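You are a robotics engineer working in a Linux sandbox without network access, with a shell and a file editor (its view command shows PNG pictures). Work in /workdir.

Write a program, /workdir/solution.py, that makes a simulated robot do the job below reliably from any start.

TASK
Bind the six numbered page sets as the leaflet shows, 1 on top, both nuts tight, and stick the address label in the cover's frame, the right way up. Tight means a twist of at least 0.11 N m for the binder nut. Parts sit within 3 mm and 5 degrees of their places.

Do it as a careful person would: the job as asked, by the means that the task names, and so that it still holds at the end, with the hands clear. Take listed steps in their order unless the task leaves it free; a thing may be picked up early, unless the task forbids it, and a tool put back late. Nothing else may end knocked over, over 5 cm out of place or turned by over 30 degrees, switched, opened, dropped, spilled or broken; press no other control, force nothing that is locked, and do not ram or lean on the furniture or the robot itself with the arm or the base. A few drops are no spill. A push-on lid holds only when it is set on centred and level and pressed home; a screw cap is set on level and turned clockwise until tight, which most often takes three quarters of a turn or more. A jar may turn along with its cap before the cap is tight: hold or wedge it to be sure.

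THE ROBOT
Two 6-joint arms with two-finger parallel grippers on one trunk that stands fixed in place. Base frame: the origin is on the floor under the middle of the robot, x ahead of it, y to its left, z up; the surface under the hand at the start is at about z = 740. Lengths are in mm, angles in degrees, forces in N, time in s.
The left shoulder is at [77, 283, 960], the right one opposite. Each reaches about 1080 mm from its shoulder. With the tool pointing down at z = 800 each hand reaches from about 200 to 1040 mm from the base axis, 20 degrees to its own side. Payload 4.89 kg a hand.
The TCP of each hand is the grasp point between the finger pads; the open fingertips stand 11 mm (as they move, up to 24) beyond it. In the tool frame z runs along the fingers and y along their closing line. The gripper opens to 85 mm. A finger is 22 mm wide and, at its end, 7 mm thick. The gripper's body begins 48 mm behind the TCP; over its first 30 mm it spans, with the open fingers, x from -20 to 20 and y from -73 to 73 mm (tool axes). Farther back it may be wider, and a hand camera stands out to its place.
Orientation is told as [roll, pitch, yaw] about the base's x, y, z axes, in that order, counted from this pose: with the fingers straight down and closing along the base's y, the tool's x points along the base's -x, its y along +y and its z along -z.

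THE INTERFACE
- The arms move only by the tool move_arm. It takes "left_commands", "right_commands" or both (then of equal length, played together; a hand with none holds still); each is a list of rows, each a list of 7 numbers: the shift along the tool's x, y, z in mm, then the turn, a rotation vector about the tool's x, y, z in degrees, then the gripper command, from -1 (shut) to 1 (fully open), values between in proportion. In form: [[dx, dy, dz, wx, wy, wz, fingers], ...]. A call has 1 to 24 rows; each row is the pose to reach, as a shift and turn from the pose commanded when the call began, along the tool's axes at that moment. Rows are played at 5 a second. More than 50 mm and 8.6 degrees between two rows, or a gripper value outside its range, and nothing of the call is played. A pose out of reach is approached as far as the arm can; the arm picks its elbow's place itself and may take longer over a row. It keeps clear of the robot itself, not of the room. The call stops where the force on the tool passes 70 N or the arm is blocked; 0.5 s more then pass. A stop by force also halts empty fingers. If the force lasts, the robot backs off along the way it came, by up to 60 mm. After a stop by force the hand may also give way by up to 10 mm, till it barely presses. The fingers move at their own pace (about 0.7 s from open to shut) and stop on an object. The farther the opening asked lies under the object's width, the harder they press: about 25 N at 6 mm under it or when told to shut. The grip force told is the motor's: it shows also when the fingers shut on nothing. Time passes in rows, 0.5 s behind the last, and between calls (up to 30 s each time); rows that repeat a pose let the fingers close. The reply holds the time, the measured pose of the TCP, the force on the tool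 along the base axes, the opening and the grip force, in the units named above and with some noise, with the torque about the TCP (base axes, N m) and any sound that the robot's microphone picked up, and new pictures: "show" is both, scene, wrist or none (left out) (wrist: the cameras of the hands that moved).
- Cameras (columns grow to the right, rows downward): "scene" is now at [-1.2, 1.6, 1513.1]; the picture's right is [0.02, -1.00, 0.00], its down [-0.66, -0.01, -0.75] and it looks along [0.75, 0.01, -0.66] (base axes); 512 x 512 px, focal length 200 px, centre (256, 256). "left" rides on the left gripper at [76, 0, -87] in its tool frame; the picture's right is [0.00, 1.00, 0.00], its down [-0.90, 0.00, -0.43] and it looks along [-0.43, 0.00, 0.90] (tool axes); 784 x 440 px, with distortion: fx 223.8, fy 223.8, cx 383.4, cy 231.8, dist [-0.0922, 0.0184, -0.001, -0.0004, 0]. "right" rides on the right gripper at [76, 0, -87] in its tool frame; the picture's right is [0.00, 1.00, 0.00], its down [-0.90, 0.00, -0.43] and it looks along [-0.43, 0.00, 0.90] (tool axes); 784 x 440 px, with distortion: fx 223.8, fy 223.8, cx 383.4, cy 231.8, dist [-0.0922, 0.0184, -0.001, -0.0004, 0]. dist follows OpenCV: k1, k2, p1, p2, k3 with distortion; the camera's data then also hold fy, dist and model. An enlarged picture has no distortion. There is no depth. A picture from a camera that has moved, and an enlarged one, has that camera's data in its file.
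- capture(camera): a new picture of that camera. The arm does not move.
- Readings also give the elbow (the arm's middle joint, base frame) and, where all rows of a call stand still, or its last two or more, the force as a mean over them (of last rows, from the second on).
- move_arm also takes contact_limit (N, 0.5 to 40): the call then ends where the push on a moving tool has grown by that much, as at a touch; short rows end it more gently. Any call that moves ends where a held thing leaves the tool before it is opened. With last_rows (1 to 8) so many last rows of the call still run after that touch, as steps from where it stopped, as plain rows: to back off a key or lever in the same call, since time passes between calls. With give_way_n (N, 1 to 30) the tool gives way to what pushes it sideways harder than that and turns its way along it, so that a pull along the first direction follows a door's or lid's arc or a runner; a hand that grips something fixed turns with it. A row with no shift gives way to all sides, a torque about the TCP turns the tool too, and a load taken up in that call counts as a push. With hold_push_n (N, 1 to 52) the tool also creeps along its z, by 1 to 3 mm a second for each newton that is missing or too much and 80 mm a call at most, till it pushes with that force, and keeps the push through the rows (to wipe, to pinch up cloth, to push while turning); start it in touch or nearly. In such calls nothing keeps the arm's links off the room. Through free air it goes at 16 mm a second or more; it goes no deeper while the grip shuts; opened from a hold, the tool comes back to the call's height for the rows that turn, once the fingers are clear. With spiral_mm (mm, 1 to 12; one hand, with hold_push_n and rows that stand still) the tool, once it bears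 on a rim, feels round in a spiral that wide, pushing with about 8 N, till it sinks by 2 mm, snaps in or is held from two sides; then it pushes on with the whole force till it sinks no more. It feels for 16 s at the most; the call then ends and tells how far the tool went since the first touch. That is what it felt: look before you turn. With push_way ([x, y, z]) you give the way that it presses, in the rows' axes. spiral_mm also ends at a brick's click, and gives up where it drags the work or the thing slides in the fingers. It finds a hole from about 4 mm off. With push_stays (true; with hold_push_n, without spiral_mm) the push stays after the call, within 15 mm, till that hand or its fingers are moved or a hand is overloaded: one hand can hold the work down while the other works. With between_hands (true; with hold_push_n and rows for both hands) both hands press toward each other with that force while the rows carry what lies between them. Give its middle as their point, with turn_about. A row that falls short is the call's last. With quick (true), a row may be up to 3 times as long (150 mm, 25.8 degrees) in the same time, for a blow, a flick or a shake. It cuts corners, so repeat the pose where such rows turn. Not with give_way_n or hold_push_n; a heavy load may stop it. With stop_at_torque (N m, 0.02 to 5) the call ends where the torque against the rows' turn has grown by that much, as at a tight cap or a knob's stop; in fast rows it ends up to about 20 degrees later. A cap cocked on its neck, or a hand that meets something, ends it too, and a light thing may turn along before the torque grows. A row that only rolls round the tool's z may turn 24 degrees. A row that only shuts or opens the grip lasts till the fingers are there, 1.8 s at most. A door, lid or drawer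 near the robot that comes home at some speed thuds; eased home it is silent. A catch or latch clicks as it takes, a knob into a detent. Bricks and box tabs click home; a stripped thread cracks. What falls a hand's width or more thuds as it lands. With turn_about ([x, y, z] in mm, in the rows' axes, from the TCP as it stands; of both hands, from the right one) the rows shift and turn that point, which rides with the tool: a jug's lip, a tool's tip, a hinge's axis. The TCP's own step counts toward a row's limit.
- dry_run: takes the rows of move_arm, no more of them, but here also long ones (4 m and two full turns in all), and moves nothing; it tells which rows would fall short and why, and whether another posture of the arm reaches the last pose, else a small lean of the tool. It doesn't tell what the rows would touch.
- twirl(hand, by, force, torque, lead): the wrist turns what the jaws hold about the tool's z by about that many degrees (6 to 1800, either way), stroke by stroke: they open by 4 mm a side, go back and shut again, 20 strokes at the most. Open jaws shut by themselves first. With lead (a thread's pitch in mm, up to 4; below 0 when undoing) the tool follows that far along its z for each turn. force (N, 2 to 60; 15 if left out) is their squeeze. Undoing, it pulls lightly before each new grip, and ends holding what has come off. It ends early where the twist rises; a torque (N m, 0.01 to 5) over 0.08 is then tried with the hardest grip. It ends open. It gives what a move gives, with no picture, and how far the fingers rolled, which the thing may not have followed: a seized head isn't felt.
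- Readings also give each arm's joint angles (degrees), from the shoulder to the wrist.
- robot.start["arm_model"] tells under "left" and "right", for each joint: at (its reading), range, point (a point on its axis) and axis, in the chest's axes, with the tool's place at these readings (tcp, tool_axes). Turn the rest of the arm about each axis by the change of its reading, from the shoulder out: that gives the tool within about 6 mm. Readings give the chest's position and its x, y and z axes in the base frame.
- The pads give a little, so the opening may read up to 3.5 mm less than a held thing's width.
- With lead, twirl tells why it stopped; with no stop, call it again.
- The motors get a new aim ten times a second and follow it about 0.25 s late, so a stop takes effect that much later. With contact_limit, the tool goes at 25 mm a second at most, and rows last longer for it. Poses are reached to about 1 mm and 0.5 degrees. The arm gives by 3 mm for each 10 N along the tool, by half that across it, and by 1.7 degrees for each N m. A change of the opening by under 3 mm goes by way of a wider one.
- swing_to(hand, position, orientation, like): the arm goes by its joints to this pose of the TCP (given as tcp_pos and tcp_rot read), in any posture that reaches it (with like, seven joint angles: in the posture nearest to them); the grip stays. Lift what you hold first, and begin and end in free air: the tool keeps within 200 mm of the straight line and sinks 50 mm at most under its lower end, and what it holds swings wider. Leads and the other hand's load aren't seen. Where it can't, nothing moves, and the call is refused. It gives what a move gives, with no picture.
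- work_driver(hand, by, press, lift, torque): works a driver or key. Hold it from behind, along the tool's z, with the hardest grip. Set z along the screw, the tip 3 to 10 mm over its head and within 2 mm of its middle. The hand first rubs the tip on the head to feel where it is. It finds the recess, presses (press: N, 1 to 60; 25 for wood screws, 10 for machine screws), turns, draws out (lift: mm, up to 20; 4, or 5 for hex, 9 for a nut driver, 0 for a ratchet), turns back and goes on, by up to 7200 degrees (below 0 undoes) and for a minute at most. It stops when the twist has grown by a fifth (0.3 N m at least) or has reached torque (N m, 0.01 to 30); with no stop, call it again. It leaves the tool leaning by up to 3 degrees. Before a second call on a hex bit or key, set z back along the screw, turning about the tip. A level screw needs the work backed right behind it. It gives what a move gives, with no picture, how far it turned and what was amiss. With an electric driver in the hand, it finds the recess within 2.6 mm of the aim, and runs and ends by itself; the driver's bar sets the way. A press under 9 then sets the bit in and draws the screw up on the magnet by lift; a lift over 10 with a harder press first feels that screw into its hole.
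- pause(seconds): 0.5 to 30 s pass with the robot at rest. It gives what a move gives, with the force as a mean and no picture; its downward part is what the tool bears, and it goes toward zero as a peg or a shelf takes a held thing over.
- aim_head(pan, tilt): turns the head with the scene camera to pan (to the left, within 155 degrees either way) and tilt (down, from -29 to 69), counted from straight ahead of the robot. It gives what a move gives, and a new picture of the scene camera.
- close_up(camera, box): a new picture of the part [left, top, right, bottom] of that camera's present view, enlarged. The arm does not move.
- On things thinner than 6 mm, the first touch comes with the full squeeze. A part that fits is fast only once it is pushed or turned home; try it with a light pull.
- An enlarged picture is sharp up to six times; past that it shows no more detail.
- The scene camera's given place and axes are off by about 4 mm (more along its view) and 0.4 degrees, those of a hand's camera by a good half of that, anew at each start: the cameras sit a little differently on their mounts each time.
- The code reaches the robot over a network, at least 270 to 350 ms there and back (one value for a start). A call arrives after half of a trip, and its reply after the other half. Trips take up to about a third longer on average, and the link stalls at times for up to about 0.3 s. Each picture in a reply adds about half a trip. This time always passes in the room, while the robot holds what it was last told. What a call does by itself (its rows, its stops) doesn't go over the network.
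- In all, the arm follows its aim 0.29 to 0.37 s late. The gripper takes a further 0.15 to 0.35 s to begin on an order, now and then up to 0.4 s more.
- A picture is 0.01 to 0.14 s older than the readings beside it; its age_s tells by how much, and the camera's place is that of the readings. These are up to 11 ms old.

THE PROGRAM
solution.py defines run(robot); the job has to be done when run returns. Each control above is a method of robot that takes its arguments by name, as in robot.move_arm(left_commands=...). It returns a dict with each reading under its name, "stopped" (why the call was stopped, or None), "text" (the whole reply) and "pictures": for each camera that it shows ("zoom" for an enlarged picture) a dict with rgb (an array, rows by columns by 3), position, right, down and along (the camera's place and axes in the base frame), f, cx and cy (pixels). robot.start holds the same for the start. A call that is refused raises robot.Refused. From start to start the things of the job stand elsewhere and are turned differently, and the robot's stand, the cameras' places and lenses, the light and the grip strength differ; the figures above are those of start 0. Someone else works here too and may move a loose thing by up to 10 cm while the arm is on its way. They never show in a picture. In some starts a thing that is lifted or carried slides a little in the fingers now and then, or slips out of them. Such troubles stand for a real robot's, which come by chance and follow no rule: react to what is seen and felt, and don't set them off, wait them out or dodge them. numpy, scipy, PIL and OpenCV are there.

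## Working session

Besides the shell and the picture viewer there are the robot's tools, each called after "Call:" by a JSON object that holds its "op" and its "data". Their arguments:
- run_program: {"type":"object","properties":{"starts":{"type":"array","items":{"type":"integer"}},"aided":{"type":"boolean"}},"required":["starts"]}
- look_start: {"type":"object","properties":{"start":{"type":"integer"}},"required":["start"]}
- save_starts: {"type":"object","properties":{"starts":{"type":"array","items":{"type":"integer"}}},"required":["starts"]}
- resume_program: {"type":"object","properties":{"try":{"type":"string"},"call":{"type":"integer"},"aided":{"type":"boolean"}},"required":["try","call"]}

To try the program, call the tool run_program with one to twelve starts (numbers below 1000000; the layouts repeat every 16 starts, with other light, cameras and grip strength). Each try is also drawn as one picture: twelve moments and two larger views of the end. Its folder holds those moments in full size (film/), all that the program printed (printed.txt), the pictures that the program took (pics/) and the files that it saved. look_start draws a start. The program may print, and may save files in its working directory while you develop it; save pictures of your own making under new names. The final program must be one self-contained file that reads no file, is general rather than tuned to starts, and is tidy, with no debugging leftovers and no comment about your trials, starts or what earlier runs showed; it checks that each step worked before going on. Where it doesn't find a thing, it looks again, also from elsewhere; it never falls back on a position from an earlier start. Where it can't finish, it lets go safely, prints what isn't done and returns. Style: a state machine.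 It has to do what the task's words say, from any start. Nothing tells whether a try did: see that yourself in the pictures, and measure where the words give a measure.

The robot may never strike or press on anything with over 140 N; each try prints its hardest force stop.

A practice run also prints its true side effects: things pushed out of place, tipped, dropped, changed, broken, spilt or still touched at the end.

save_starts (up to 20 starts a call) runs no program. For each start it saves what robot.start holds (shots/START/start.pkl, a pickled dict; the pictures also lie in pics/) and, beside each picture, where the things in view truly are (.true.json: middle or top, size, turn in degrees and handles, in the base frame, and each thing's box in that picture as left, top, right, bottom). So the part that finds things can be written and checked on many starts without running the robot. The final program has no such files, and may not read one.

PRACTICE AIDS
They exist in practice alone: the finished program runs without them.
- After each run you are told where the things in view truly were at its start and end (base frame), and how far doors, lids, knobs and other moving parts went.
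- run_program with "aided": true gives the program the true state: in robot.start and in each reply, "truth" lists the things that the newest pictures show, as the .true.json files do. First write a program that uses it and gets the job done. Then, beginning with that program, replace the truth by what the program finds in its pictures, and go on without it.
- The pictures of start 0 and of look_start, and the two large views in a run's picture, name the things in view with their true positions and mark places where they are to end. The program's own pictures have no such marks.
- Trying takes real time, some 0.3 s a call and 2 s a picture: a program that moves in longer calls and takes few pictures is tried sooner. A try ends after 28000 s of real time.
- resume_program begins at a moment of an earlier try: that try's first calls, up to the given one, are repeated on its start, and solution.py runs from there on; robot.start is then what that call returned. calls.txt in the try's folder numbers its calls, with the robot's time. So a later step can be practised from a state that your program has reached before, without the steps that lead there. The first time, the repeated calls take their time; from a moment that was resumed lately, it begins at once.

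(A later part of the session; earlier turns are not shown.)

```bash
cd /workdir; cat src/a_base.py src/c_rig.py
```

```text
"""Bind six numbered page sets in a post binder and stick the address label on its cover.

Lengths are in mm, angles in degrees, forces in N and torques in N m, all in the base frame.
"""
import itertools
import math
from collections import Counter, namedtuple

import cv2
import numpy as np
from scipy.optimize import least_squares
from scipy.spatial.transform import Rotation

X, Y, Z = np.eye(3)
LEFT, RIGHT = "left", "right"

# The robot.
SHOULDER = {LEFT: np.array([60.0, 420.0, 960.0]), RIGHT: np.array([60.0, -420.0, 960.0])}
WRIST_ASIDE = {LEFT: -134.0, RIGHT: 134.0}
ARM_LENGTH = 817.0
ARM_FOLDED = 290.0
SPIN_LIMIT = 171.0
FINGERS_DOWN = np.diag([-1.0, 1.0, -1.0])
FINGERTIP = 23.5                    # beyond the TCP, with the fingers nearly shut
CAMERA_AT = np.array([76.0, 0.0, -87.0])
CAMERA_AXES = np.array([[0.0, -0.9026, -0.4305], [1.0, 0.0, 0.0], [0.0, -0.4305, 0.9026]])
WATCHING = (-150, 240, 30)          # spin, distance and least tilt of a hand that watches the posts

# Heights at the workplace, and the parts' sizes.
TABLE = 740.0
TABLE_EDGE = 272.0                  # in front of the posts
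BACK_COVER = 802.0
POST_RIM = 834.3                    # where a post's rounded tip begins
POST_TOP = 836.0
POST_BEHIND = 62.0                  # from the binder's middle
POST_ASIDE = 40.0
SHEET_THICK = 2.45
SHEET_DEPTH = 148.0
HOLE_INSET = 12.0
COVER_TOP = 819.3
FRAME_AHEAD = 78.0                  # from the posts
SLOT_PITCH, SLOT_RISE, SLOT_DEPTH = 34.0, 4.0, 40.0
FIRST_SLOT_TOP = 896.0              # of the sheet that stands in it
TAB_HEIGHT = 18.0
BAR_THICK, BAR_WIDTH = 9.0, 18.0
NUT_THICK, NUT_WIDTH = 13.0, 23.5
NUT_START = 833.0                   # a nut's underside where the thread begins
THREAD_PITCH = 0.8
LABEL_ON_FEEDER = 816.0
TIGHT = 0.11                        # the twist asked for
WELL_TIGHT = 0.16                   # the twist aimed at, as far as the grip bears it

TABLE_TINT = np.float32([-0.069, 0.138, -0.069])    # the dark green table's log colour, less its mean

# The sheets in the leaflet's order. Colours are the log ratios red/green and blue/green
# and the log brightness over the table's.
Sheet = namedtuple("Sheet", "name tab_aside colour")
SHEETS = (
    Sheet("page set 6", -87.5, (0.20, 0.27, 0.55)),
    Sheet("page set 5", -52.5, (-0.21, 0.20, 0.55)),
    Sheet("page set 4", -17.5, (-0.22, -0.32, 0.45)),
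    Sheet("page set 3", 17.5, (0.10, -0.63, 0.45)),
    Sheet("page set 2", 52.5, (0.31, -0.53, 0.40)),
    Sheet("page set 1", 87.5, (0.52, -0.11, 0.25)),
    Sheet("front cover", None, (-0.20, 0.27, -0.45)),
)
LYING_FLAT = (0, 0, 0.3)            # a sheet gets more light on the stack than in the rack


class Setback(Exception):
    """A step did not work out."""


# ---------------------------------------------------------------- geometry

def vec(*values):
    return np.array(values, float)


def norm(vector):
    return float(np.linalg.norm(vector))


def unit(vector):
    return vector / norm(vector)


def turn(axis, degrees):
    return Rotation.from_rotvec(axis * math.radians(degrees)).as_matrix()


def turn_vector(matrix):
    return np.degrees(Rotation.from_matrix(matrix).as_rotvec())


def bearing(vector):
    return math.degrees(math.atan2(vector[1], vector[0]))


def stages(start, end, size):
    """Even steps of at most a size that lead from start to end."""
    return list(np.linspace(start, end, math.ceil(abs(end - start) / size) + 1)[1:])


def polyline(corners, step=20.0):
    return [point for a, b in zip(corners, corners[1:]) for point in np.linspace(a, b, int(norm(b - a) / step) + 2)]


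class Pose(namedtuple("Pose", "p R")):
    """A position and the three axes, as columns, of a hand or a thing."""

    def __matmul__(self, other):
        return Pose(self.p + self.R @ other.p, self.R @ other.R)

    def inverse(self):
        return Pose(-self.R.T @ self.p, self.R.T)

    def at(self, *local):
        return self.p + self.R @ local

    def moved(self, shift):
        return Pose(self.p + shift, self.R)

    def toward(self, goal, share):
        return Pose(self.p + share * (goal.p - self.p), self.R @ turn(turn_vector(self.R.T @ goal.R), share))

    def at_height(self, z):
        return self.moved((z - self.p[2]) * Z)

    @property
    def yaw(self):
        return bearing(self.R[:, 0])


def level(x=0.0, y=0.0, z=0.0, yaw=0.0):
    return Pose(vec(x, y, z), turn(Z, yaw))


def tool_axes(heading, tilt, spin):
    """Fingers tilted from straight down toward heading; spin 0 puts the camera on the underside."""
    return turn(Z, heading) @ turn(Y, -tilt) @ turn(Z, spin) @ FINGERS_DOWN


def other(hand):
    return LEFT if hand == RIGHT else RIGHT


def outward(hand, point):
    return bearing(point - SHOULDER[hand])


def posture(hand, pose):
    """The reach that the arm has to spare at a pose, its last joint's angle and where its forearm ends."""
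    wrist = pose.at(0, 0, -242) - SHOULDER[hand]
    aside = WRIST_ASIDE[hand]
    swing = math.atan2(wrist[1], wrist[0]) - math.asin(aside / max(norm(wrist[:2]), 200))
    across = vec(-math.sin(swing), math.cos(swing), 0)
    link = unit(np.cross(across, pose.R[:, 2]))
    forearm = wrist + 100 * link - aside * across
    return ARM_LENGTH - norm(forearm), -bearing(pose.R.T @ link), SHOULDER[hand] + forearm


def reachable(hand, pose, spare=4.0):
    reach, spin, _ = posture(hand, pose)
    return spare <= reach <= ARM_LENGTH - ARM_FOLDED and abs(spin) <= SPIN_LIMIT


def within_reach(hand, pose):
    """The pose, drawn toward the shoulder as far as the arm needs."""
    inward = -turn(Z, outward(hand, pose.p)) @ X
    for _ in range(4):
        pose = pose.moved(inward * max(0.0, 10 - posture(hand, pose)[0]))
    return pose


def between(hand, start, end, step=45.0):
    """Rows from start to end, going the way round that the last joint allows."""
    spin_a, spin_b = posture(hand, start)[1], posture(hand, end)[1]
    unspun = start.R @ turn(Z, -spin_a)
    swing = turn_vector(unspun.T @ end.R @ turn(Z, -spin_b))
    angle = norm(swing + (spin_b - spin_a) * Z)
    count = max(1, math.ceil(norm(end.p - start.p) / step), math.ceil(angle / 8.3))
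    return [Pose(start.p + (end.p - start.p) * t,
                 unspun @ turn(swing, t) @ turn(Z, spin_a + (spin_b - spin_a) * t))
            for t in np.arange(1, count + 1) / count]


def route(hand, start, ways, step=45.0):
    return [row for a, b in zip([start, *ways], ways) for row in between(hand, a, b, step)]


def hand_spheres(opening):
    """The hand's shape as rows of x, y, z and radius in the tool frame."""
    pad = opening / 2
    knuckle = vec(pad + 25, -27 - pad ** 2 / 140)
    elbow = vec(55.5 + pad / 4, -63.5 - pad / 2)
    finger = [(x, pad + 4, z, 4) for x in (-7, 7) for z in (19, 8, -3)]
    finger += [(x, y, z, 7) for x in (-7, 7) for y, z in ((pad + 9, -16), knuckle, (knuckle + elbow) / 2, elbow)]
    finger.append((0, 22, -62, 22))
    body = [(0, 0, z, 42) for z in range(-105, -280, -35)] + [(81, 0, -97, 31), (48, 0, -110, 22)]
    return np.array(finger + [(x, -y, z, r) for x, y, z, r in finger] + body, float)


class Box(namedtuple("Box", "pose half")):
    """An obstacle."""

    def gap(self, centres, radii):
        beyond = np.abs((centres - self.pose.p) @ self.pose.R) - self.half
        distance = np.linalg.norm(beyond.clip(0), axis=1) + beyond.max(axis=1).clip(None, 0)
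        return float((distance - radii).min())


def block(pose, back, front, aside, top, bottom=TABLE):
    """An upright obstacle, measured from a pose."""
    middle = (pose @ level((back + front) / 2)).at_height((bottom + top) / 2)
    return Box(middle, vec((back - front) / 2, aside, (top - bottom) / 2))


def clearance(poses, spheres, boxes):
    """The smallest gap between a hand at these poses and the obstacles or the table."""
    centres = np.vstack([pose.p + spheres[:, :3] @ pose.R.T for pose in poses])
    radii = np.tile(spheres[:, 3], len(poses))
    over_table = (centres[:, 2] - radii - TABLE)[radii > 10].min(initial=99)
    return min([over_table] + [box.gap(centres, radii) for box in boxes])


def pinch(tilt, spin):
    """The hand's pose for holding a flat part, counted from the middle of the part's underside."""
    axes = tool_axes(0, tilt, spin)
    tip = vec(min(6, tilt / 4), 0, 1.8 + 11 * math.sin(math.radians(tilt)))
    return Pose(tip - FINGERTIP * axes[:, 2], axes)


def rolling(point, heading, tilt):
    """The hand's pose for rolling a nut over about a point between the fingertips."""
    axes = tool_axes(heading, tilt, 0)
    return Pose(point - (FINGERTIP - 4.5) * axes[:, 2], axes)


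def sheet_grip(sheet):
    """The left hand's pose for holding a sheet's edge, counted from the sheet; aslant if it must be to reach it."""
    for aslant in (0, 10, 20, 30):
        axes = turn(Z, -aslant) @ tool_axes(0, 90, 90)
        grip = Pose((HOLE_INSET - SHEET_DEPTH + 18.5) * X - FINGERTIP * axes[:, 2], axes)
        if reachable(LEFT, sheet @ grip, 8):
            break
    return grip


def label_grip(tilt):
    """The hand's pose for holding the label by its near right corner, counted from the label's middle."""
    axes = tool_axes(0, tilt, 90)
    return Pose(vec(-11.3, -45.5, -0.7) - 30 * axes[:, 2], axes)


def pressing(point, axes):
    """The hand's pose with the lowest edge of its shut fingertips at a point."""
    lowest = -np.sign(axes[2].round(2)) * (11, 7, 0) + FINGERTIP * Z
    return Pose(point - axes @ lowest, axes)


def corridor(hand, pose, way=Z):
    """Poses that lead from a grasp into free air: first along a way, then up."""
    out = pose.moved(55 * way / way[2])
    higher = [within_reach(hand, out.at_height(pose.p[2] + rise)) for rise in (105, 150)]
    return [pose, pose.moved(20 * way), within_reach(hand, out), *higher]


# ---------------------------------------------------------------- arms and cameras

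class Rig:
    """The robot's controls in terms of poses, with what is known to stand in the way."""

    def __init__(self, robot):
        self.robot = robot
        self.now = robot.start
        self.lens = dict(robot.start["pictures"])
        self.bias = {camera: colour_bias(data) for camera, data in self.lens.items()}
        self.mount = {LEFT: level(), RIGHT: level()}
        self.head_turn = np.eye(3)      # what the head camera's given axes are off by
        self.opening = {LEFT: 85.0, RIGHT: 85.0}
        self.aim = {hand: self.pose(hand) for hand in (LEFT, RIGHT)}    # the commanded poses
        self.obstacles = {}

    def call(self, control, **arguments):
        try:
            self.now = {**self.now, **getattr(self.robot, control)(**arguments)}
        except self.robot.Refused as refusal:
            raise Setback(f"{control} was refused: {refusal}") from refusal
        return self.now

    def pose(self, hand):
        axes = Rotation.from_euler("xyz", self.now[hand + "_tcp_rot"], degrees=True).as_matrix()
        return Pose(vec(*self.now[hand + "_tcp_pos"]), axes @ FINGERS_DOWN)

    def width(self, hand):
        return self.now[hand + "_width"]

    def force(self, hand):
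        return vec(*self.now[hand + "_contact_force"])

    def torque(self, hand, about):
        lever = (self.pose(hand).p - about) / 1000
        return vec(*self.now[hand + "_ft_torque"]) + np.cross(lever, self.force(hand))

    def twist(self, hand, about):
        """The torque about the upright through a point, as the mean of several readings."""
        readings = [self.torque(hand, about)[2]]
        for _ in range(3):
            self.call("pause", seconds=0.5)
            readings.append(self.torque(hand, about)[2])
        return float(np.mean(readings))

    def play(self, hand, poses, **options):
        """Pass through poses that are a row apart. Returns why the arm stopped early, or None."""
        for first in range(0, len(poses), 24):
            batch = poses[first:first + 24]
            steps = [self.aim[hand].inverse() @ pose for pose in batch]
            rows = [[float(v) for v in (*step.p, *turn_vector(step.R), self.opening[hand] / 42.5 - 1)]
                    for step in steps]
            stopped = self.call("move_arm", **{hand + "_commands": rows}, **options)["stopped"]
            if stopped or "hold_push_n" in options:
                self.aim[hand] = self.pose(hand)
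            else:
                self.track(hand, batch[-1])
                if norm(self.pose(hand).p - batch[-1].p) > 15:
                    raise Setback(f"the {hand} arm fell short")
            if stopped:
                return stopped
        return None

    def track(self, hand, goal):
        """Keep the commanded pose true to the measured one, unless a load bends the arm."""
        bent = norm(self.force(hand)) > 3.5
        self.aim[hand] = goal.toward(self.pose(hand), 0 if bent else 0.3 if self.arrived(hand, goal) else 1)

    def arrived(self, hand, goal):
        miss = goal.inverse() @ self.pose(hand)
        return norm(miss.p) < 2.5 and norm(turn_vector(miss.R)) < 1.2

    def follow(self, hand, poses, **options):
        """Pass through poses where nothing should stop the arm."""
        stopped = self.play(hand, poses, **options)
        if stopped:
            raise Setback(stopped)

    def move(self, hand, *ways, step=45.0, rest=0):
        self.follow(hand, route(hand, self.aim[hand], ways, step) + [ways[-1]] * rest)

    def shift(self, hand, by, **options):
        self.move(hand, self.aim[hand].moved(by), **options)

    def touch(self, hand, goal, limit, step=3.0):
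        """Move gently toward a goal until something is met. Returns the way left then, else None."""
        start = self.aim[hand]
        if not self.play(hand, route(hand, start, [goal], step), contact_limit=limit):
            return None
        way = goal.p - start.p
        share = (self.pose(hand).p - start.p) @ way / (way @ way)
        self.aim[hand] = start.toward(goal, share)
        return (1 - share) * norm(way)

    def lower(self, hand, depth, limit, step=3.0):
        return self.touch(hand, self.aim[hand].moved(-depth * Z), limit, step)

    def settle(self, hand, goal, point):
        """Go to a pose in free air, making up for the arm's sideways error at a point of the tool frame."""
        if self.touch(hand, goal, 4, step=5) is not None:
            raise Setback("the part in hand met something")
        for _ in range(3):
            error = (goal.at(*point) - self.pose(hand).at(*point)) * (1, 1, 0)
            if norm(error) < 0.55 or norm(self.force(hand)) > 3.5:
                break
            self.shift(hand, error)
        NOTE("settled", goal.at(*point) - self.pose(hand).at(*point))

    def pushing(self, hand, force):
        """The options for a call in which the hand keeps pushing straight down."""
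        return {"hold_push_n": force, "push_way": [float(v) for v in -self.aim[hand].R[2]]}

    def wipe(self, hand, ways, force):
        """Slide the hand along a surface that it presses on."""
        rows = [self.aim[hand]] * 3 + route(hand, self.aim[hand], ways, 6)
        for first in range(0, len(rows), 24):
            batch = [row.at_height(self.aim[hand].p[2]) for row in rows[first:first + 24]]
            self.follow(hand, batch, **self.pushing(hand, force))

    def let_up(self, hand):
        """Lift a shut hand that has kept pushing, and whose commanded pose is therefore not known."""
        self.call("move_arm", **{hand + "_commands": [[*(18 * self.aim[hand].R[2]).tolist(), 0, 0, 0, -1]] * 2})
        self.aim[hand] = self.pose(hand)

    def feel_for_hole(self, hand):
        self.play(hand, [self.aim[hand]] * 3, spiral_mm=4, **self.pushing(hand, 6))
        NOTE(self.now["text"][-400:])

    def fingers(self, hand, opening):
        self.opening[hand] = opening
        self.call("move_arm", **{hand + "_commands": [[0, 0, 0, 0, 0, 0, opening / 42.5 - 1]] * 2})
        return self.width(hand)

    def room(self, poses, opening, load=()):
        """The clearance of a hand at these poses; load holds spheres for what it carries."""
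        return clearance(poses, np.vstack([hand_spheres(opening), *load]), self.obstacles.values())

    def in_sight(self, pose, point):
        """Whether the camera of a hand at this pose has a free view of a point."""
        line = np.array(polyline([pose.at(*CAMERA_AT), point], 8))
        return all(box.gap(line, 3) > 0 for box in self.obstacles.values())

    def travel(self, hand, goal, load=()):
        """Go to a pose by the simplest way that keeps clear of the obstacles."""
        start, home = self.aim[hand], self.home(hand)

        def raised(pose, height, back=0.0):
            return within_reach(hand, pose.at_height(max(pose.p[2], height)).moved(-back * X))

        def spare(ways):
            return self.room(route(hand, start, ways, 30), self.opening[hand], load)

        choices = [[goal]] + [[raised(start, height, back), raised(goal, height, back), goal]
                              for height, back in ((930, 0), (1000, 60), (1080, 150))]
        choices.append([raised(start, 1080, 150), home, raised(goal, 1080, 150), goal])
        wanted = min(25, self.room([start, goal], self.opening[hand], load) - 2)
        ways = max(choices, key=lambda ways: min(wanted, spare(ways)))
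        self.move(hand, *[within_reach(hand, row) for row in route(hand, start, ways, 40)[:-1]], goal)

    def home(self, hand):
        """Where a hand waits, out of the other's way and of the head camera's view."""
        return Pose(vec(560, SHOULDER[hand][1], 1220), tool_axes(0, 0, 0))

    def park(self, *hands):
        for hand in hands:
            if norm(self.pose(hand).p - self.home(hand).p) > 20:
                self.travel(hand, self.home(hand))

    def withdraw(self, hand):
        """Let go, and draw the hand back along its fingers and up into free air."""
        if self.pose(hand).p[2] < 940:
            if self.opening[hand] == 0 and self.width(hand) > 0.6:
                self.fingers(hand, self.width(hand) + 12)
            start = self.aim[hand]
            back = within_reach(hand, start @ level(z=-45))
            self.move(hand, back, within_reach(hand, back.moved(70 * Z)), step=15)

    def viewpoint(self, hand, point, spin, distance, least_tilt):
        """A pose from which the hand's camera looks at a point."""
        sight = CAMERA_AXES @ vec(0, -0.087, 0.996)
        for farther, tilt in itertools.product((0, 40, 80, 160), range(least_tilt, 60, 3)):
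            axes = tool_axes(outward(hand, point), tilt, spin)
            pose = Pose(point - axes @ (CAMERA_AT + (distance + farther) * sight), axes)
            if reachable(hand, pose, 15) and self.room([pose], 85) > 15:
                return pose
        return None

    def visit(self, hand, point, *view):
        """Bring a hand, open, to look at a point, with the other one out of the way. Returns whether it could."""
        pose = self.viewpoint(hand, point, *view)
        if pose:
            self.park(other(hand))
            self.opening[hand] = 85.0
            self.travel(hand, pose)
        return pose is not None

    def aim_head(self, pan, tilt):
        self.lens["scene"] = self.call("aim_head", pan=pan, tilt=tilt)["pictures"]["scene"]

    def head(self):
        lens = self.lens["scene"]
        axes = np.column_stack([lens["right"], lens["down"], lens["along"]])
        return Pose(vec(*lens["position"]), self.head_turn @ axes)

    def correct_head(self, seen, measured):
        """Turn the head camera's axes so that a point it saw falls where a hand has measured it."""
        eye = self.head().p
        self.head_turn = turn(np.cross(unit(seen - eye), unit(measured - eye)), math.degrees(1)) @ self.head_turn

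    def look(self, camera, point, radius):
        """An enlarged picture of what lies within a radius of a point."""
        lens = self.lens[camera]
        if camera == "scene":
            eye = self.head()
        else:
            self.call("pause", seconds=0.5)
            eye = self.pose(camera) @ Pose(CAMERA_AT, CAMERA_AXES) @ self.mount[camera]
        local = eye.inverse().at(*point)
        slope = local[:2] / local[2]
        k1, k2 = lens.get("dist", (0, 0))[:2]
        square = min(slope @ slope, 3.0)
        middle = vec(lens["cx"], lens["cy"]) + lens["f"] * slope * (1 + k1 * square + k2 * square ** 2)
        size = vec(*lens["rgb"].shape[1::-1])
        half = size * np.clip(lens["f"] * radius / local[2] / size[1], 1 / 12, 0.498)
        middle = middle.clip(half, size - half)
        box = [int(round(v)) for v in (*(middle - half), *(middle + half))]
        data = self.call("close_up", camera=camera, box=box)["pictures"]["zoom"]
        return Picture(data, eye, self.bias[camera])
```

```bash
cd /workdir; sed -n 1,480p src/d_job.py
```

```text
# ---------------------------------------------------------------- the job

# A loose part: how it is found, its sizes, where its holes are and its shape as spheres, both along its x axis.
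Kind = namedtuple("Kind", "name shape least turns thick width opening holes spheres")
CLAMP_BAR = Kind("clamp bar", BAR, 1.22, 90, BAR_THICK, BAR_WIDTH, 30.0, (-POST_ASIDE, POST_ASIDE),
                 [(a, 0, 5, 9) for a in range(-66, 67, 22)])
BINDER_NUT = Kind("nut", NUT, 1.05, 0, NUT_THICK, NUT_WIDTH, 38.0, (0,), [(0, 0, 7, 10)])
ATTEMPTS = 10                       # at one step, before the job is given up
ROLL_TILTS = range(36, -55, -15)    # the hand's tilts as it rolls a nut by a quarter turn
FINGER_MARKS = {"under one finger": -1, "under the other finger": 1}    # where a pinch met an unseen thing

# A way to hold a part: the hand, its pose counted from the part, where it takes the part,
# and the heading at which it sets it on the binder.
Grasp = namedtuple("Grasp", "hand grip pick heading")


def nearer_hand(point):
    return min((RIGHT, LEFT), key=lambda hand: norm(point - SHOULDER[hand]))


def spheres_at(pose, kind):
    return np.array([(*pose.at(*sphere[:3]), sphere[3]) for sphere in kind.spheres])


def nut_height(turned):
    """Of a nut's underside, when it has been turned that far onto its post."""
    return max(COVER_TOP + BAR_THICK, NUT_START - THREAD_PITCH * turned / 360)


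def approach(hand, pose):
    """The corridor along the fingers."""
    return corridor(hand, pose, -pose.R[:, 2])


class Job:
    """The state machine. Each state does one step, checks it and returns the next state."""

    def __init__(self, robot):
        self.rig = Rig(robot)
        self.posts = None           # midway between the posts' tips, x away from the robot
        self.rack = self.slots = None
        self.perch = None           # how a sheet that has slipped stands on the rack
        self.print = None           # the shape of the label's print
        self.frame = None           # the frame on the cover
        self.grasp = None           # how the part in hand is held
        self.nut_tilt = 0           # of the nut last seen: 0 if upright, 90 on its rim, 180 if overturned
        self.calibrated = False
        self.sheets_on = 0
        self.bar_on = False
        self.turned = {}            # how far the nut on each side's post has been turned
        self.loose = []             # the sides whose nuts are to be tightened, in turn
        self.label_laid = self.label_on = False

    def run(self):
        state, setbacks = self.survey, Counter()
        while state:
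            try:
                state = state()
            except Setback as setback:
                print(f"{state.__name__}: {setback}")
                step = tuple(self.undone())
                setbacks[step] += 1
                if state == self.finish:
                    break
                state = self.recover if setbacks[step] < ATTEMPTS else self.finish
        undone = self.undone()
        print("Not done: " + ", ".join(undone) if undone else "The binder is bound and labelled.")

    def undone(self):
        steps = [sheet.name for sheet in SHEETS[self.sheets_on:]] + ["clamp bar"] * (not self.bar_on)
        steps += ["nut"] * (2 - len(self.turned)) + ["tightening"] * bool(self.loose)
        return steps + ["label"] * (not self.label_on)

    def next_step(self):
        if not self.calibrated:
            return self.survey
        if self.sheets_on < len(SHEETS):
            return self.thread_sheet if self.grasp else self.pick_sheet
        if not self.bar_on:
            return self.set_bar if self.grasp else self.pick_bar
        if self.loose or len(self.turned) < 2:
            return self.check_post if not self.grasp else self.right_nut if self.nut_tilt else self.set_nut
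        if not self.label_laid:
            return self.lay_label if self.grasp else self.peel_label
        return self.finish if self.label_on else self.press_label

    def recover(self):
        """Take stock of what is in hand, draw empty hands back and go on from there."""
        rig = self.rig
        rig.call("pause", seconds=1.0)
        if self.grasp and len(self.turned) < 2 and rig.width(self.grasp.hand) < 0.9:
            print("The part has slipped out of the fingers.")
            self.grasp = None
        for hand in (LEFT, RIGHT):
            if not (self.grasp and self.grasp.hand == hand):
                rig.withdraw(hand)
            elif rig.pose(hand).p[2] > COVER_TOP:
                rig.move(hand, within_reach(hand, rig.aim[hand].moved(25 * Z)), step=5)
        return self.find_sheet if self.next_step() == self.pick_sheet else self.next_step()

    def finish(self):
        """Lay a sheet in hand on the binder, anything else where it came from, and put the hands out of the way."""
        rig = self.rig
        if self.grasp:
            hand, _, pick, _ = self.grasp
            if self.sheets_on == len(SHEETS):
                rig.travel(hand, corridor(hand, pick)[4])
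                rig.move(hand, corridor(hand, pick)[2])
            rig.lower(hand, rig.pose(hand).p[2] - TABLE, 4, step=5)
        for hand in (LEFT, RIGHT):
            rig.withdraw(hand)
        rig.park(LEFT, RIGHT)
        return None

    # ------------------------------------------------------------ finding things

    def overviews(self):
        """Groups of pictures of the table, with the point each one shows: from the head, then from the hands."""
        rig = self.rig
        rig.park(LEFT, RIGHT)
        points = [vec(860, y, 770) for y in (-500, -150, 200, 500)]
        yield [(rig.look("scene", point, 330), point) for point in points]
        middle = self.posts.p[1] if self.posts else 0.0
        for x, aside in ((980, -30), (900, -330), (700, -150), (900, 300), (700, 200), (780, -560)):
            point = vec(x, middle + aside, TABLE)
            hand = nearer_hand(point)
            if rig.visit(hand, point, -150, 400, 24):
                yield [(rig.look(hand, point, 260), point)]

    def candidates(self, shape, height, angles, least):
        """Places on the table that look like a shape, the likeliest of each group of pictures first."""
        for group in self.overviews():
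            hits = [hit for picture, point in group
                    for hit in find(picture, shape, level(*point[:2], height), (290, 250), angles, 3)]
            for hit in sorted(hits, key=lambda hit: -hit.score)[:4]:
                if hit.score > least:
                    NOTE("candidate", hit.score, hit.pose.p, hit.pose.yaw)
                    yield hit.pose

    def survey(self):
        rig = self.rig
        for hand in (LEFT, RIGHT):
            rig.move(hand, within_reach(hand, rig.aim[hand].at_height(1160)), rig.home(hand))
        rig.aim_head(0, 42)
        binder = next(self.candidates(BINDER, BACK_COVER, span(15, 1), 0.5), None)
        if not binder:
            raise Setback("the binder is not in sight")
        self.set_posts(binder.at_height(POST_RIM) @ level(POST_BEHIND))
        self.find_leaflet()
        for side in (1, -1):
            around = binder @ level(-100, 310 * side)
            rack = find_rack(rig.look("scene", around.at(100, 0, 80), 300), around, (130, 170))
            if rack:
                self.set_rack(*rack)
                return self.calibrate
        raise Setback("the rack's tabs are not in sight")

    def find_leaflet(self):
        """The leaflet stands behind the binder, leaning back."""
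        behind = (self.posts @ level(160)).at_height(TABLE)
        foot = find(self.rig.look("scene", behind.p, 420), LEAFLET, behind, (120, 220), span(30, 3))[0]
        if foot.score > 0.5:
            self.rig.obstacles["leaflet"] = Box(foot.pose @ Pose(vec(58, 0, 128), turn(Y, 20)), vec(15, 215, 145))

    def set_posts(self, posts):
        self.posts = posts
        self.rig.obstacles.update(cradle=block(posts, 29, -90, 122, 808),
                                  stack=block(posts, 14, -154, 107, COVER_TOP + 1, 795),
                                  bar=block(posts, 9, -9, 75, COVER_TOP + BAR_THICK),
                                  posts=block(posts, 12, -12, 54, 843))

    def set_rack(self, rack, slots):
        self.rack, self.slots = rack, slots
        full = self.sheets_on < len(SHEETS)
        self.rig.obstacles["rack"] = block(rack, 230, -30, 108 if full else 75, 936 if full else 815)

    def rack_views(self):
        """Pictures of the sheets' tabs: from the left hand, then from the head."""
        rig = self.rig
        middle = self.rack.at_height(915).at(3 * SLOT_PITCH, 0, 0)
        rig.travel(LEFT, Pose(middle + self.rack.R @ vec(-170, 0, 165), tool_axes(self.rack.yaw, 10, 0)))
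        rig.fingers(LEFT, 85.0)
        yield rig.look(LEFT, middle, 130)
        rig.park(LEFT)
        yield rig.look("scene", middle, 200)

    def calibrate(self):
        """Learn how each hand's camera sits, and with it the exact places of the posts and the rack."""
        rig = self.rig
        from_head = self.posts
        self.calibrate_camera(LEFT)
        rig.correct_head(*[posts.at(-POST_BEHIND, 0, BACK_COVER - POST_RIM) for posts in (from_head, self.posts)])
        self.set_rack(self.rack.moved(self.posts.p - from_head.p), self.slots)
        rack = find_rack(next(self.rack_views()), self.rack, (45, 45))
        if not rack or rack[1] != self.slots:
            raise Setback("the head and the hand read the tabs differently")
        self.set_rack(*rack)
        rig.park(LEFT)
        self.find_leaflet()
        self.calibrate_camera(RIGHT)
        self.calibrated = True
        return self.pick_sheet

    def calibrate_camera(self, hand):
        """Look at the posts from several sides, until three views agree."""
        rig = self.rig
        rig.mount[hand] = level()
        sightings = []
        for view in ((90, 165, 15), (-90, 165, 15), WATCHING, (-60, 190, 21), (60, 190, 21), (130, 220, 27)):
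            if not rig.visit(hand, self.posts.p, *view):
                continue
            picture = rig.look(hand, self.posts.p, 55 if sightings else 70)
            tips = find_post_tips(picture, self.posts, 16 if sightings else 25)
            if not tips:
                continue
            self.set_posts(pair_pose(*tips, Z))
            for earlier in itertools.combinations(sightings, 2):
                fit = fit_mount([*earlier, (picture.camera, tips)], self.posts)
                if fit:
                    rig.mount[hand] = fit[0]
                    self.set_posts(fit[1])
                    return
            sightings.append((picture.camera, tips))
        raise Setback("the posts are not in sight")

    def follow_posts(self, picture):
        """The binder has some play in its cradle, so the posts are measured anew for each part."""
        tips = find_post_tips(picture, self.posts, 6)
        NOTE("posts", tips and pair_pose(*tips, Z).p - self.posts.p, tips and norm(tips[1] - tips[0]))
        if tips and abs(norm(tips[1] - tips[0]) - 2 * POST_ASIDE) < 1.5:
            self.set_posts(pair_pose(*tips, Z))

    # ------------------------------------------------------------ page sets and cover

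    def over_posts(self, height, behind=0.0):
        """A sheet's pose with its holes at a height over the posts and its held edge raised."""
        return self.posts.at_height(height) @ Pose(behind * X, turn(Y, 13))

    def watch_posts(self):
        """Have the right hand look down on the posts."""
        rig = self.rig
        view = rig.viewpoint(RIGHT, self.posts.p, *WATCHING)
        if norm(view.p - rig.pose(RIGHT).p) > 25:
            rig.travel(RIGHT, view)

    def in_rack(self, shift=(0, 0, 0), lean=0.0):
        """The next sheet's pose when it leans forward, its lower edge shifted from the bottom of its slot."""
        slot = self.slots[self.sheets_on]
        foot = self.rack.at_height(FIRST_SLOT_TOP + slot * SLOT_RISE - SHEET_DEPTH) @ level(slot * SLOT_PITCH - 2)
        return foot @ Pose(vec(*shift), turn(Y, 90 - lean)) @ level(-HOLE_INSET)

    def find_perch(self):
        """The shift and the lean of the next sheet if it stands on a rim of its slot, else None."""
        if not self.rig.visit(LEFT, self.in_rack((35, 0, 80)).p, 170, 290, 21):
            return None
        picture = self.rig.look(LEFT, self.in_rack((-50, 0, 80)).p, 170)
        shape, middle = sheet_face(SHEETS[self.sheets_on].colour), level(HOLE_INSET - SHEET_DEPTH / 2)
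        stances = itertools.product(span(12, 4), [SLOT_DEPTH], range(10, 57, 2))
        stances = [*stances, *itertools.product((0, -SLOT_PITCH), [0], span(8, 2))]
        hits = {(x, z, lean): find(picture, shape, self.in_rack((x, 0, z), lean) @ middle, (2, 10))[0]
                for x, z, lean in stances}
        (x, z, lean), hit = max(hits.items(), key=lambda item: item[1].score)
        NOTE("perch", hit.score, x, z, lean, self.in_rack().inverse().at(*hit.pose.p)[1], max(h.score for k, h in hits.items() if k[1] != z))
        return ((x, self.in_rack().inverse().at(*hit.pose.p)[1], z), lean) if z and hit.score > 0.15 else None

    def find_sheet(self):
        """Look for a sheet that was missed or lost: on the rack, in it, and if it is not there, on the binder."""
        self.perch = self.find_perch()
        if self.perch:
            return self.retrieve_sheet
        for picture in self.rack_views():
            slot = find_slot(picture, self.rack, SHEETS[self.sheets_on], self.slots[:self.sheets_on + 1])
            if slot is not None:
                self.slots[self.sheets_on] = slot
                return self.pick_sheet
        return self.check_sheet

    def take_sheet(self, sheet, ways):
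        """Bring the open fingers gently along these ways, and shut them on a sheet."""
        rig = self.rig
        if any(rig.touch(LEFT, way, 8, step=15) is not None for way in ways):
            raise Setback("the fingers met something over the rack")
        if not 0.9 < rig.fingers(LEFT, 0) < 4.5:
            raise Setback("no sheet is between the fingers")
        self.grasp = Grasp(LEFT, sheet.inverse() @ rig.pose(LEFT), ways[-1], self.posts.yaw)

    def carry_sheet(self, stances):
        """Lift the sheet out of the rack through these shifts and leans, and bring it before the posts."""
        ways = [self.in_rack(*stance) for stance in (*stances, ((5, 0, 125), 25), ((0, 0, 185), 45))]
        ways += [self.posts.at_height(height) @ Pose(vec(x, y, 0), turn(Y, slope))
                 for x, y, height, slope in ((-175, 200, 970, 25), (-175, 60, 950, 14), (-130, 0, 875, 13))]
        ways.append(self.over_posts(857, -34))
        self.rig.move(LEFT, *[within_reach(LEFT, way @ self.grasp.grip) for way in ways])

    def pick_sheet(self):
        rig = self.rig
        self.watch_posts()
        standing = self.in_rack()
        pick = standing @ sheet_grip(self.in_rack((0, 0, 20), 1.5))
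        top = Pose(standing.at(HOLE_INSET - SHEET_DEPTH, 0, 0), self.rack.R)
        hovers = [top @ Pose(shift, turn(Y, -lean)) @ top.inverse() @ pick
                  for shift, lean in ((vec(-30, 0, 95), 18), (vec(0, 0, 42), 6))]
        rig.opening[LEFT] = 22.0
        rig.travel(LEFT, within_reach(LEFT, hovers[0]))
        rig.move(LEFT, hovers[1])
        self.take_sheet(standing, [pick])
        self.carry_sheet((((0, 0, 20), 1.5), ((0, 0, 44), 4), ((6, 0, 80), 10)))
        return self.thread_sheet

    def retrieve_sheet(self):
        """Raise a sheet that leans on its neighbour by its tab, and take it by the middle of its edge."""
        rig, (shift, lean), tab = self.rig, self.perch, SHEETS[self.sheets_on].tab_aside or 0
        self.watch_posts()
        leaning, raised = self.in_rack(shift, lean), self.in_rack(shift, min(lean, 22))
        grip = sheet_grip(raised @ level(-55, tab))
        rig.opening[LEFT] = 22.0
        rig.travel(LEFT, within_reach(LEFT, leaning @ level(-90, tab) @ grip))
        rig.move(LEFT, leaning @ level(-55, tab) @ grip)
        self.take_sheet(raised, [way @ grip for way in (leaning @ level(-22, tab), raised @ level(0, tab), raised)])
        self.carry_sheet(())
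        return self.thread_sheet

    def measure_sheet(self):
        """Hold the sheet just short of the posts, and see where both are. Returns the grip."""
        rig = self.rig
        hover = self.over_posts(855, -34) @ self.grasp.grip
        if norm(hover.p - rig.pose(LEFT).p) > 8:
            rig.move(LEFT, rig.aim[LEFT].at_height(hover.p[2]), hover, step=10)
        face = rig.pose(LEFT) @ self.grasp.grip.inverse() @ level(z=SHEET_THICK / 2)
        picture = rig.look(RIGHT, (face.p + self.posts.p) / 2, 65)
        self.follow_posts(picture)
        holes = find_holes(picture, face @ level(4), 16, 10, range(-3, 22, 3))
        if not holes:
            raise Setback("the sheet's holes are not in sight")
        NOTE("holes", holes.p - face.p, holes.yaw - face.yaw)
        self.grasp = self.grasp._replace(grip=(holes @ level(z=-SHEET_THICK / 2)).inverse() @ rig.pose(LEFT))
        return self.grasp.grip

    def thread_sheet(self):
        rig = self.rig
        self.watch_posts()
        for offset in ((0, 0), (0, 0), (-1.3, 0), (1.3, 0), (0, 1.3), (0, -1.3)):
            grip = self.measure_sheet()
            rig.move(LEFT, self.over_posts(846, -22) @ grip, self.over_posts(844, -12) @ grip)
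            rig.settle(LEFT, self.over_posts(840.5) @ level(*offset) @ grip, grip.inverse().p)
            free = rig.torque(LEFT, rig.pose(LEFT).p)
            rig.shift(LEFT, -14 * Z, step=3, rest=2)
            if abs((rig.torque(LEFT, rig.pose(LEFT).p) - free) @ self.posts.R[:, 1]) < 0.15:
                break
        else:
            raise Setback("the holes do not go over the posts")
        low = self.over_posts(BACK_COVER + self.sheets_on * SHEET_THICK + 2.5)
        rig.shift(LEFT, (low.p[2] - 826.5) * Z, step=4)
        rig.fingers(LEFT, 10)
        self.grasp = None
        clear = low @ level(-50) @ grip
        rig.move(LEFT, clear, step=10)
        raised = self.posts.R @ turn(Y, 15) @ self.posts.R.T @ clear.R
        rig.move(LEFT, Pose(clear.p + self.posts.R @ vec(-90, 60, 100), raised))
        return self.check_sheet

    def check_sheet(self):
        """See that the sheet lies on the stack: with the right hand, else with the head."""
        rig, sheet = self.rig, SHEETS[self.sheets_on]
        height = BACK_COVER + (self.sheets_on + 1) * SHEET_THICK
        place = (self.posts @ level(HOLE_INSET - SHEET_DEPTH / 2)).at_height(height)

        def in_place(picture):
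            hit = find(picture, sheet_face(np.add(sheet.colour, LYING_FLAT)), place, 15, span(6, 1))[0]
            NOTE("sheet", sheet.name, hit.score, hit.pose.p - place.p, hit.pose.yaw - place.yaw)
            return hit.score > 0.35 and norm(hit.pose.p - place.p) < 5

        self.watch_posts()
        close = rig.look(RIGHT, place.p, 125)
        if not in_place(close):
            rig.park(LEFT, RIGHT)
            if not in_place(rig.look("scene", place.p, 150)):
                raise Setback(f"{sheet.name} does not lie in its place")
        self.follow_posts(close)
        self.sheets_on += 1
        self.set_rack(self.rack, self.slots)
        return self.next_step()

    # ------------------------------------------------------------ picking loose parts

    def labels(self):
        """Places where the label may lie on its feeder, each taken as an obstacle in its turn."""
        for label in self.candidates(LABEL, LABEL_ON_FEEDER, span(60, 3), 0.6):
            self.set_feeder(label)
            yield label

    def set_feeder(self, label):
        self.rig.obstacles.update(feeder=block(label, 112, -14, 62, LABEL_ON_FEEDER), label=Box(label, vec(36, 52, 2)))

    def measure(self, kind, hand, guess, reach):
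        """The exact pose of a part's underside within reach of a guess, or None."""
        picture = self.rig.look(hand, guess.p, kind.shape.half[0] / 2 + reach + 10)
        face = guess.moved((kind.thick - 2) * Z)
        rough = find(picture, against_ground(kind.shape, guess), face, reach, span(kind.turns, 3))[0]
        NOTE(kind.name, rough.score, rough.pose.p)
        if rough.score < 1.0:
            return None
        if kind is CLAMP_BAR:
            holes = find_holes(picture, rough.pose @ level(z=2, yaw=-90), 14, 5)
            return holes and holes.at_height(guess.p[2]) @ level(yaw=90)
        found = find_nut(picture, rough.pose @ level(z=2))
        if not found:
            return None
        self.nut_tilt, nut = found
        NOTE("found", self.nut_tilt, nut.p, nut.yaw)
        return nut.at_height(guess.p[2])

    def guesses(self, kind):
        """Places where a part may lie, and how far off each may be. A nut that has fallen on the cover comes first."""
        rig, rise = self.rig, 0.7 * kind.thick
        cover = (self.posts @ level(-83)).at_height(COVER_TOP + rise)
        if kind is BINDER_NUT and rig.visit(RIGHT, cover.p, *WATCHING):
            hit = find(rig.look(RIGHT, cover.p, 125), against_ground(NUT, cover), cover, (62, 104))[0]
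            NOTE("on cover", hit.score, hit.pose.p)
            if hit.score > kind.least:
                yield hit.pose.at_height(COVER_TOP), 10
        for place in self.candidates(kind.shape, TABLE + rise, span(kind.turns, 3), kind.least):
            yield place.at_height(TABLE), 45

    def locate(self, kind):
        """Search for a part, and make sure of it with a close look."""
        rig = self.rig
        for guess, reach in self.guesses(kind):
            hand = nearer_hand(guess.p)
            for view in ((-150, 229, 27), (0, 229, 9)):
                part = rig.visit(hand, guess.p, *view) and self.measure(kind, hand, guess, reach)
                if part:
                    if part.p[2] > BACK_COVER:      # the fingertips may come right down to the cover
                        rig.obstacles["stack"] = block(self.posts, 14, -154, 107, COVER_TOP - 11, 795)
                    return part
        raise Setback(f"the {kind.name} is not to be found")

    def side(self):
        """The side, left being positive, of the post whose nut is being worked on."""
        return self.loose[0] if self.loose else 1 if -1 in self.turned else -1

    def seat(self, kind, heading):
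        """Where the bar or the next nut is to be set on."""
        if kind is CLAMP_BAR:
            return level(*self.posts.p[:2], COVER_TOP, heading)
        return level(*self.posts.at(0, POST_ASIDE * self.side(), 0)[:2], NUT_START, heading)

    def can_reach(self, hand, pose):
        """Whether the arm gets to a pose with its forearm clear of the table."""
        x, _, z = posture(hand, pose)[2]
        return reachable(hand, pose) and (z > TABLE + 80 or x < self.posts.p[0] - TABLE_EDGE - 80)

    def pinches(self, kind, part):
        """Ways to pinch a part, the handiest first: the hand, the grip, the part's pose and headings to set it on."""
        if kind is CLAMP_BAR:
            for tilt, hand, end in itertools.product((15, 5, 25, 35), (RIGHT, LEFT), (0, 180)):
                yield hand, pinch(tilt, 180), part @ level(yaw=end), self.posts.yaw + vec(90, -90)
            return
        choices = itertools.product((RIGHT, LEFT), (0, 10, 18, 25, 32, 40, 48, 56), (0, 180), span(165, 15))
        for hand, tilt, spin, aside in sorted(
                choices, key=lambda c: c[1] + abs(c[3]) / 10 + c[2] / 40 + 12 * (c[0] == LEFT)):
            askew = outward(hand, part.p) + aside - part.yaw
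            camera_clear = spin or tilt <= 40
            if camera_clear and (self.nut_tilt != 90 or abs(math.remainder(askew, 180)) <= 7.5):
                yield (hand, level(yaw=askew) @ pinch(tilt, spin), part,
                       outward(hand, self.seat(kind, 0).p) - askew + vec(0, -25, 25))

    def plan_pick(self, kind, part):
        """The first pinch that the arm reaches with room to spare, else the roomiest; or None."""
        rig = self.rig
        margin = 2.5 if part.p[2] > BACK_COVER else 5.0
        best, best_room = None, margin
        for hand, grip, lying_at, headings in self.pinches(kind, part):
            ways = approach(hand, lying_at @ grip)
            headings = [heading for heading in headings
                        if all(reachable(hand, (self.seat(kind, heading) @ grip).moved(rise * Z)) for rise in (0, 28))]
            if (headings and all(self.can_reach(hand, way) for way in ways[:2])
                    and all(rig.in_sight(ways[2], part.at(hole, 0, kind.thick)) for hole in kind.holes)):
                rows = [ways[0], *route(hand, ways[0], ways[1:], 15)]
                room = min(rig.room(rows, kind.opening), rig.room(rows, 0, spheres_at(grip.inverse(), kind)) + 5)
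```

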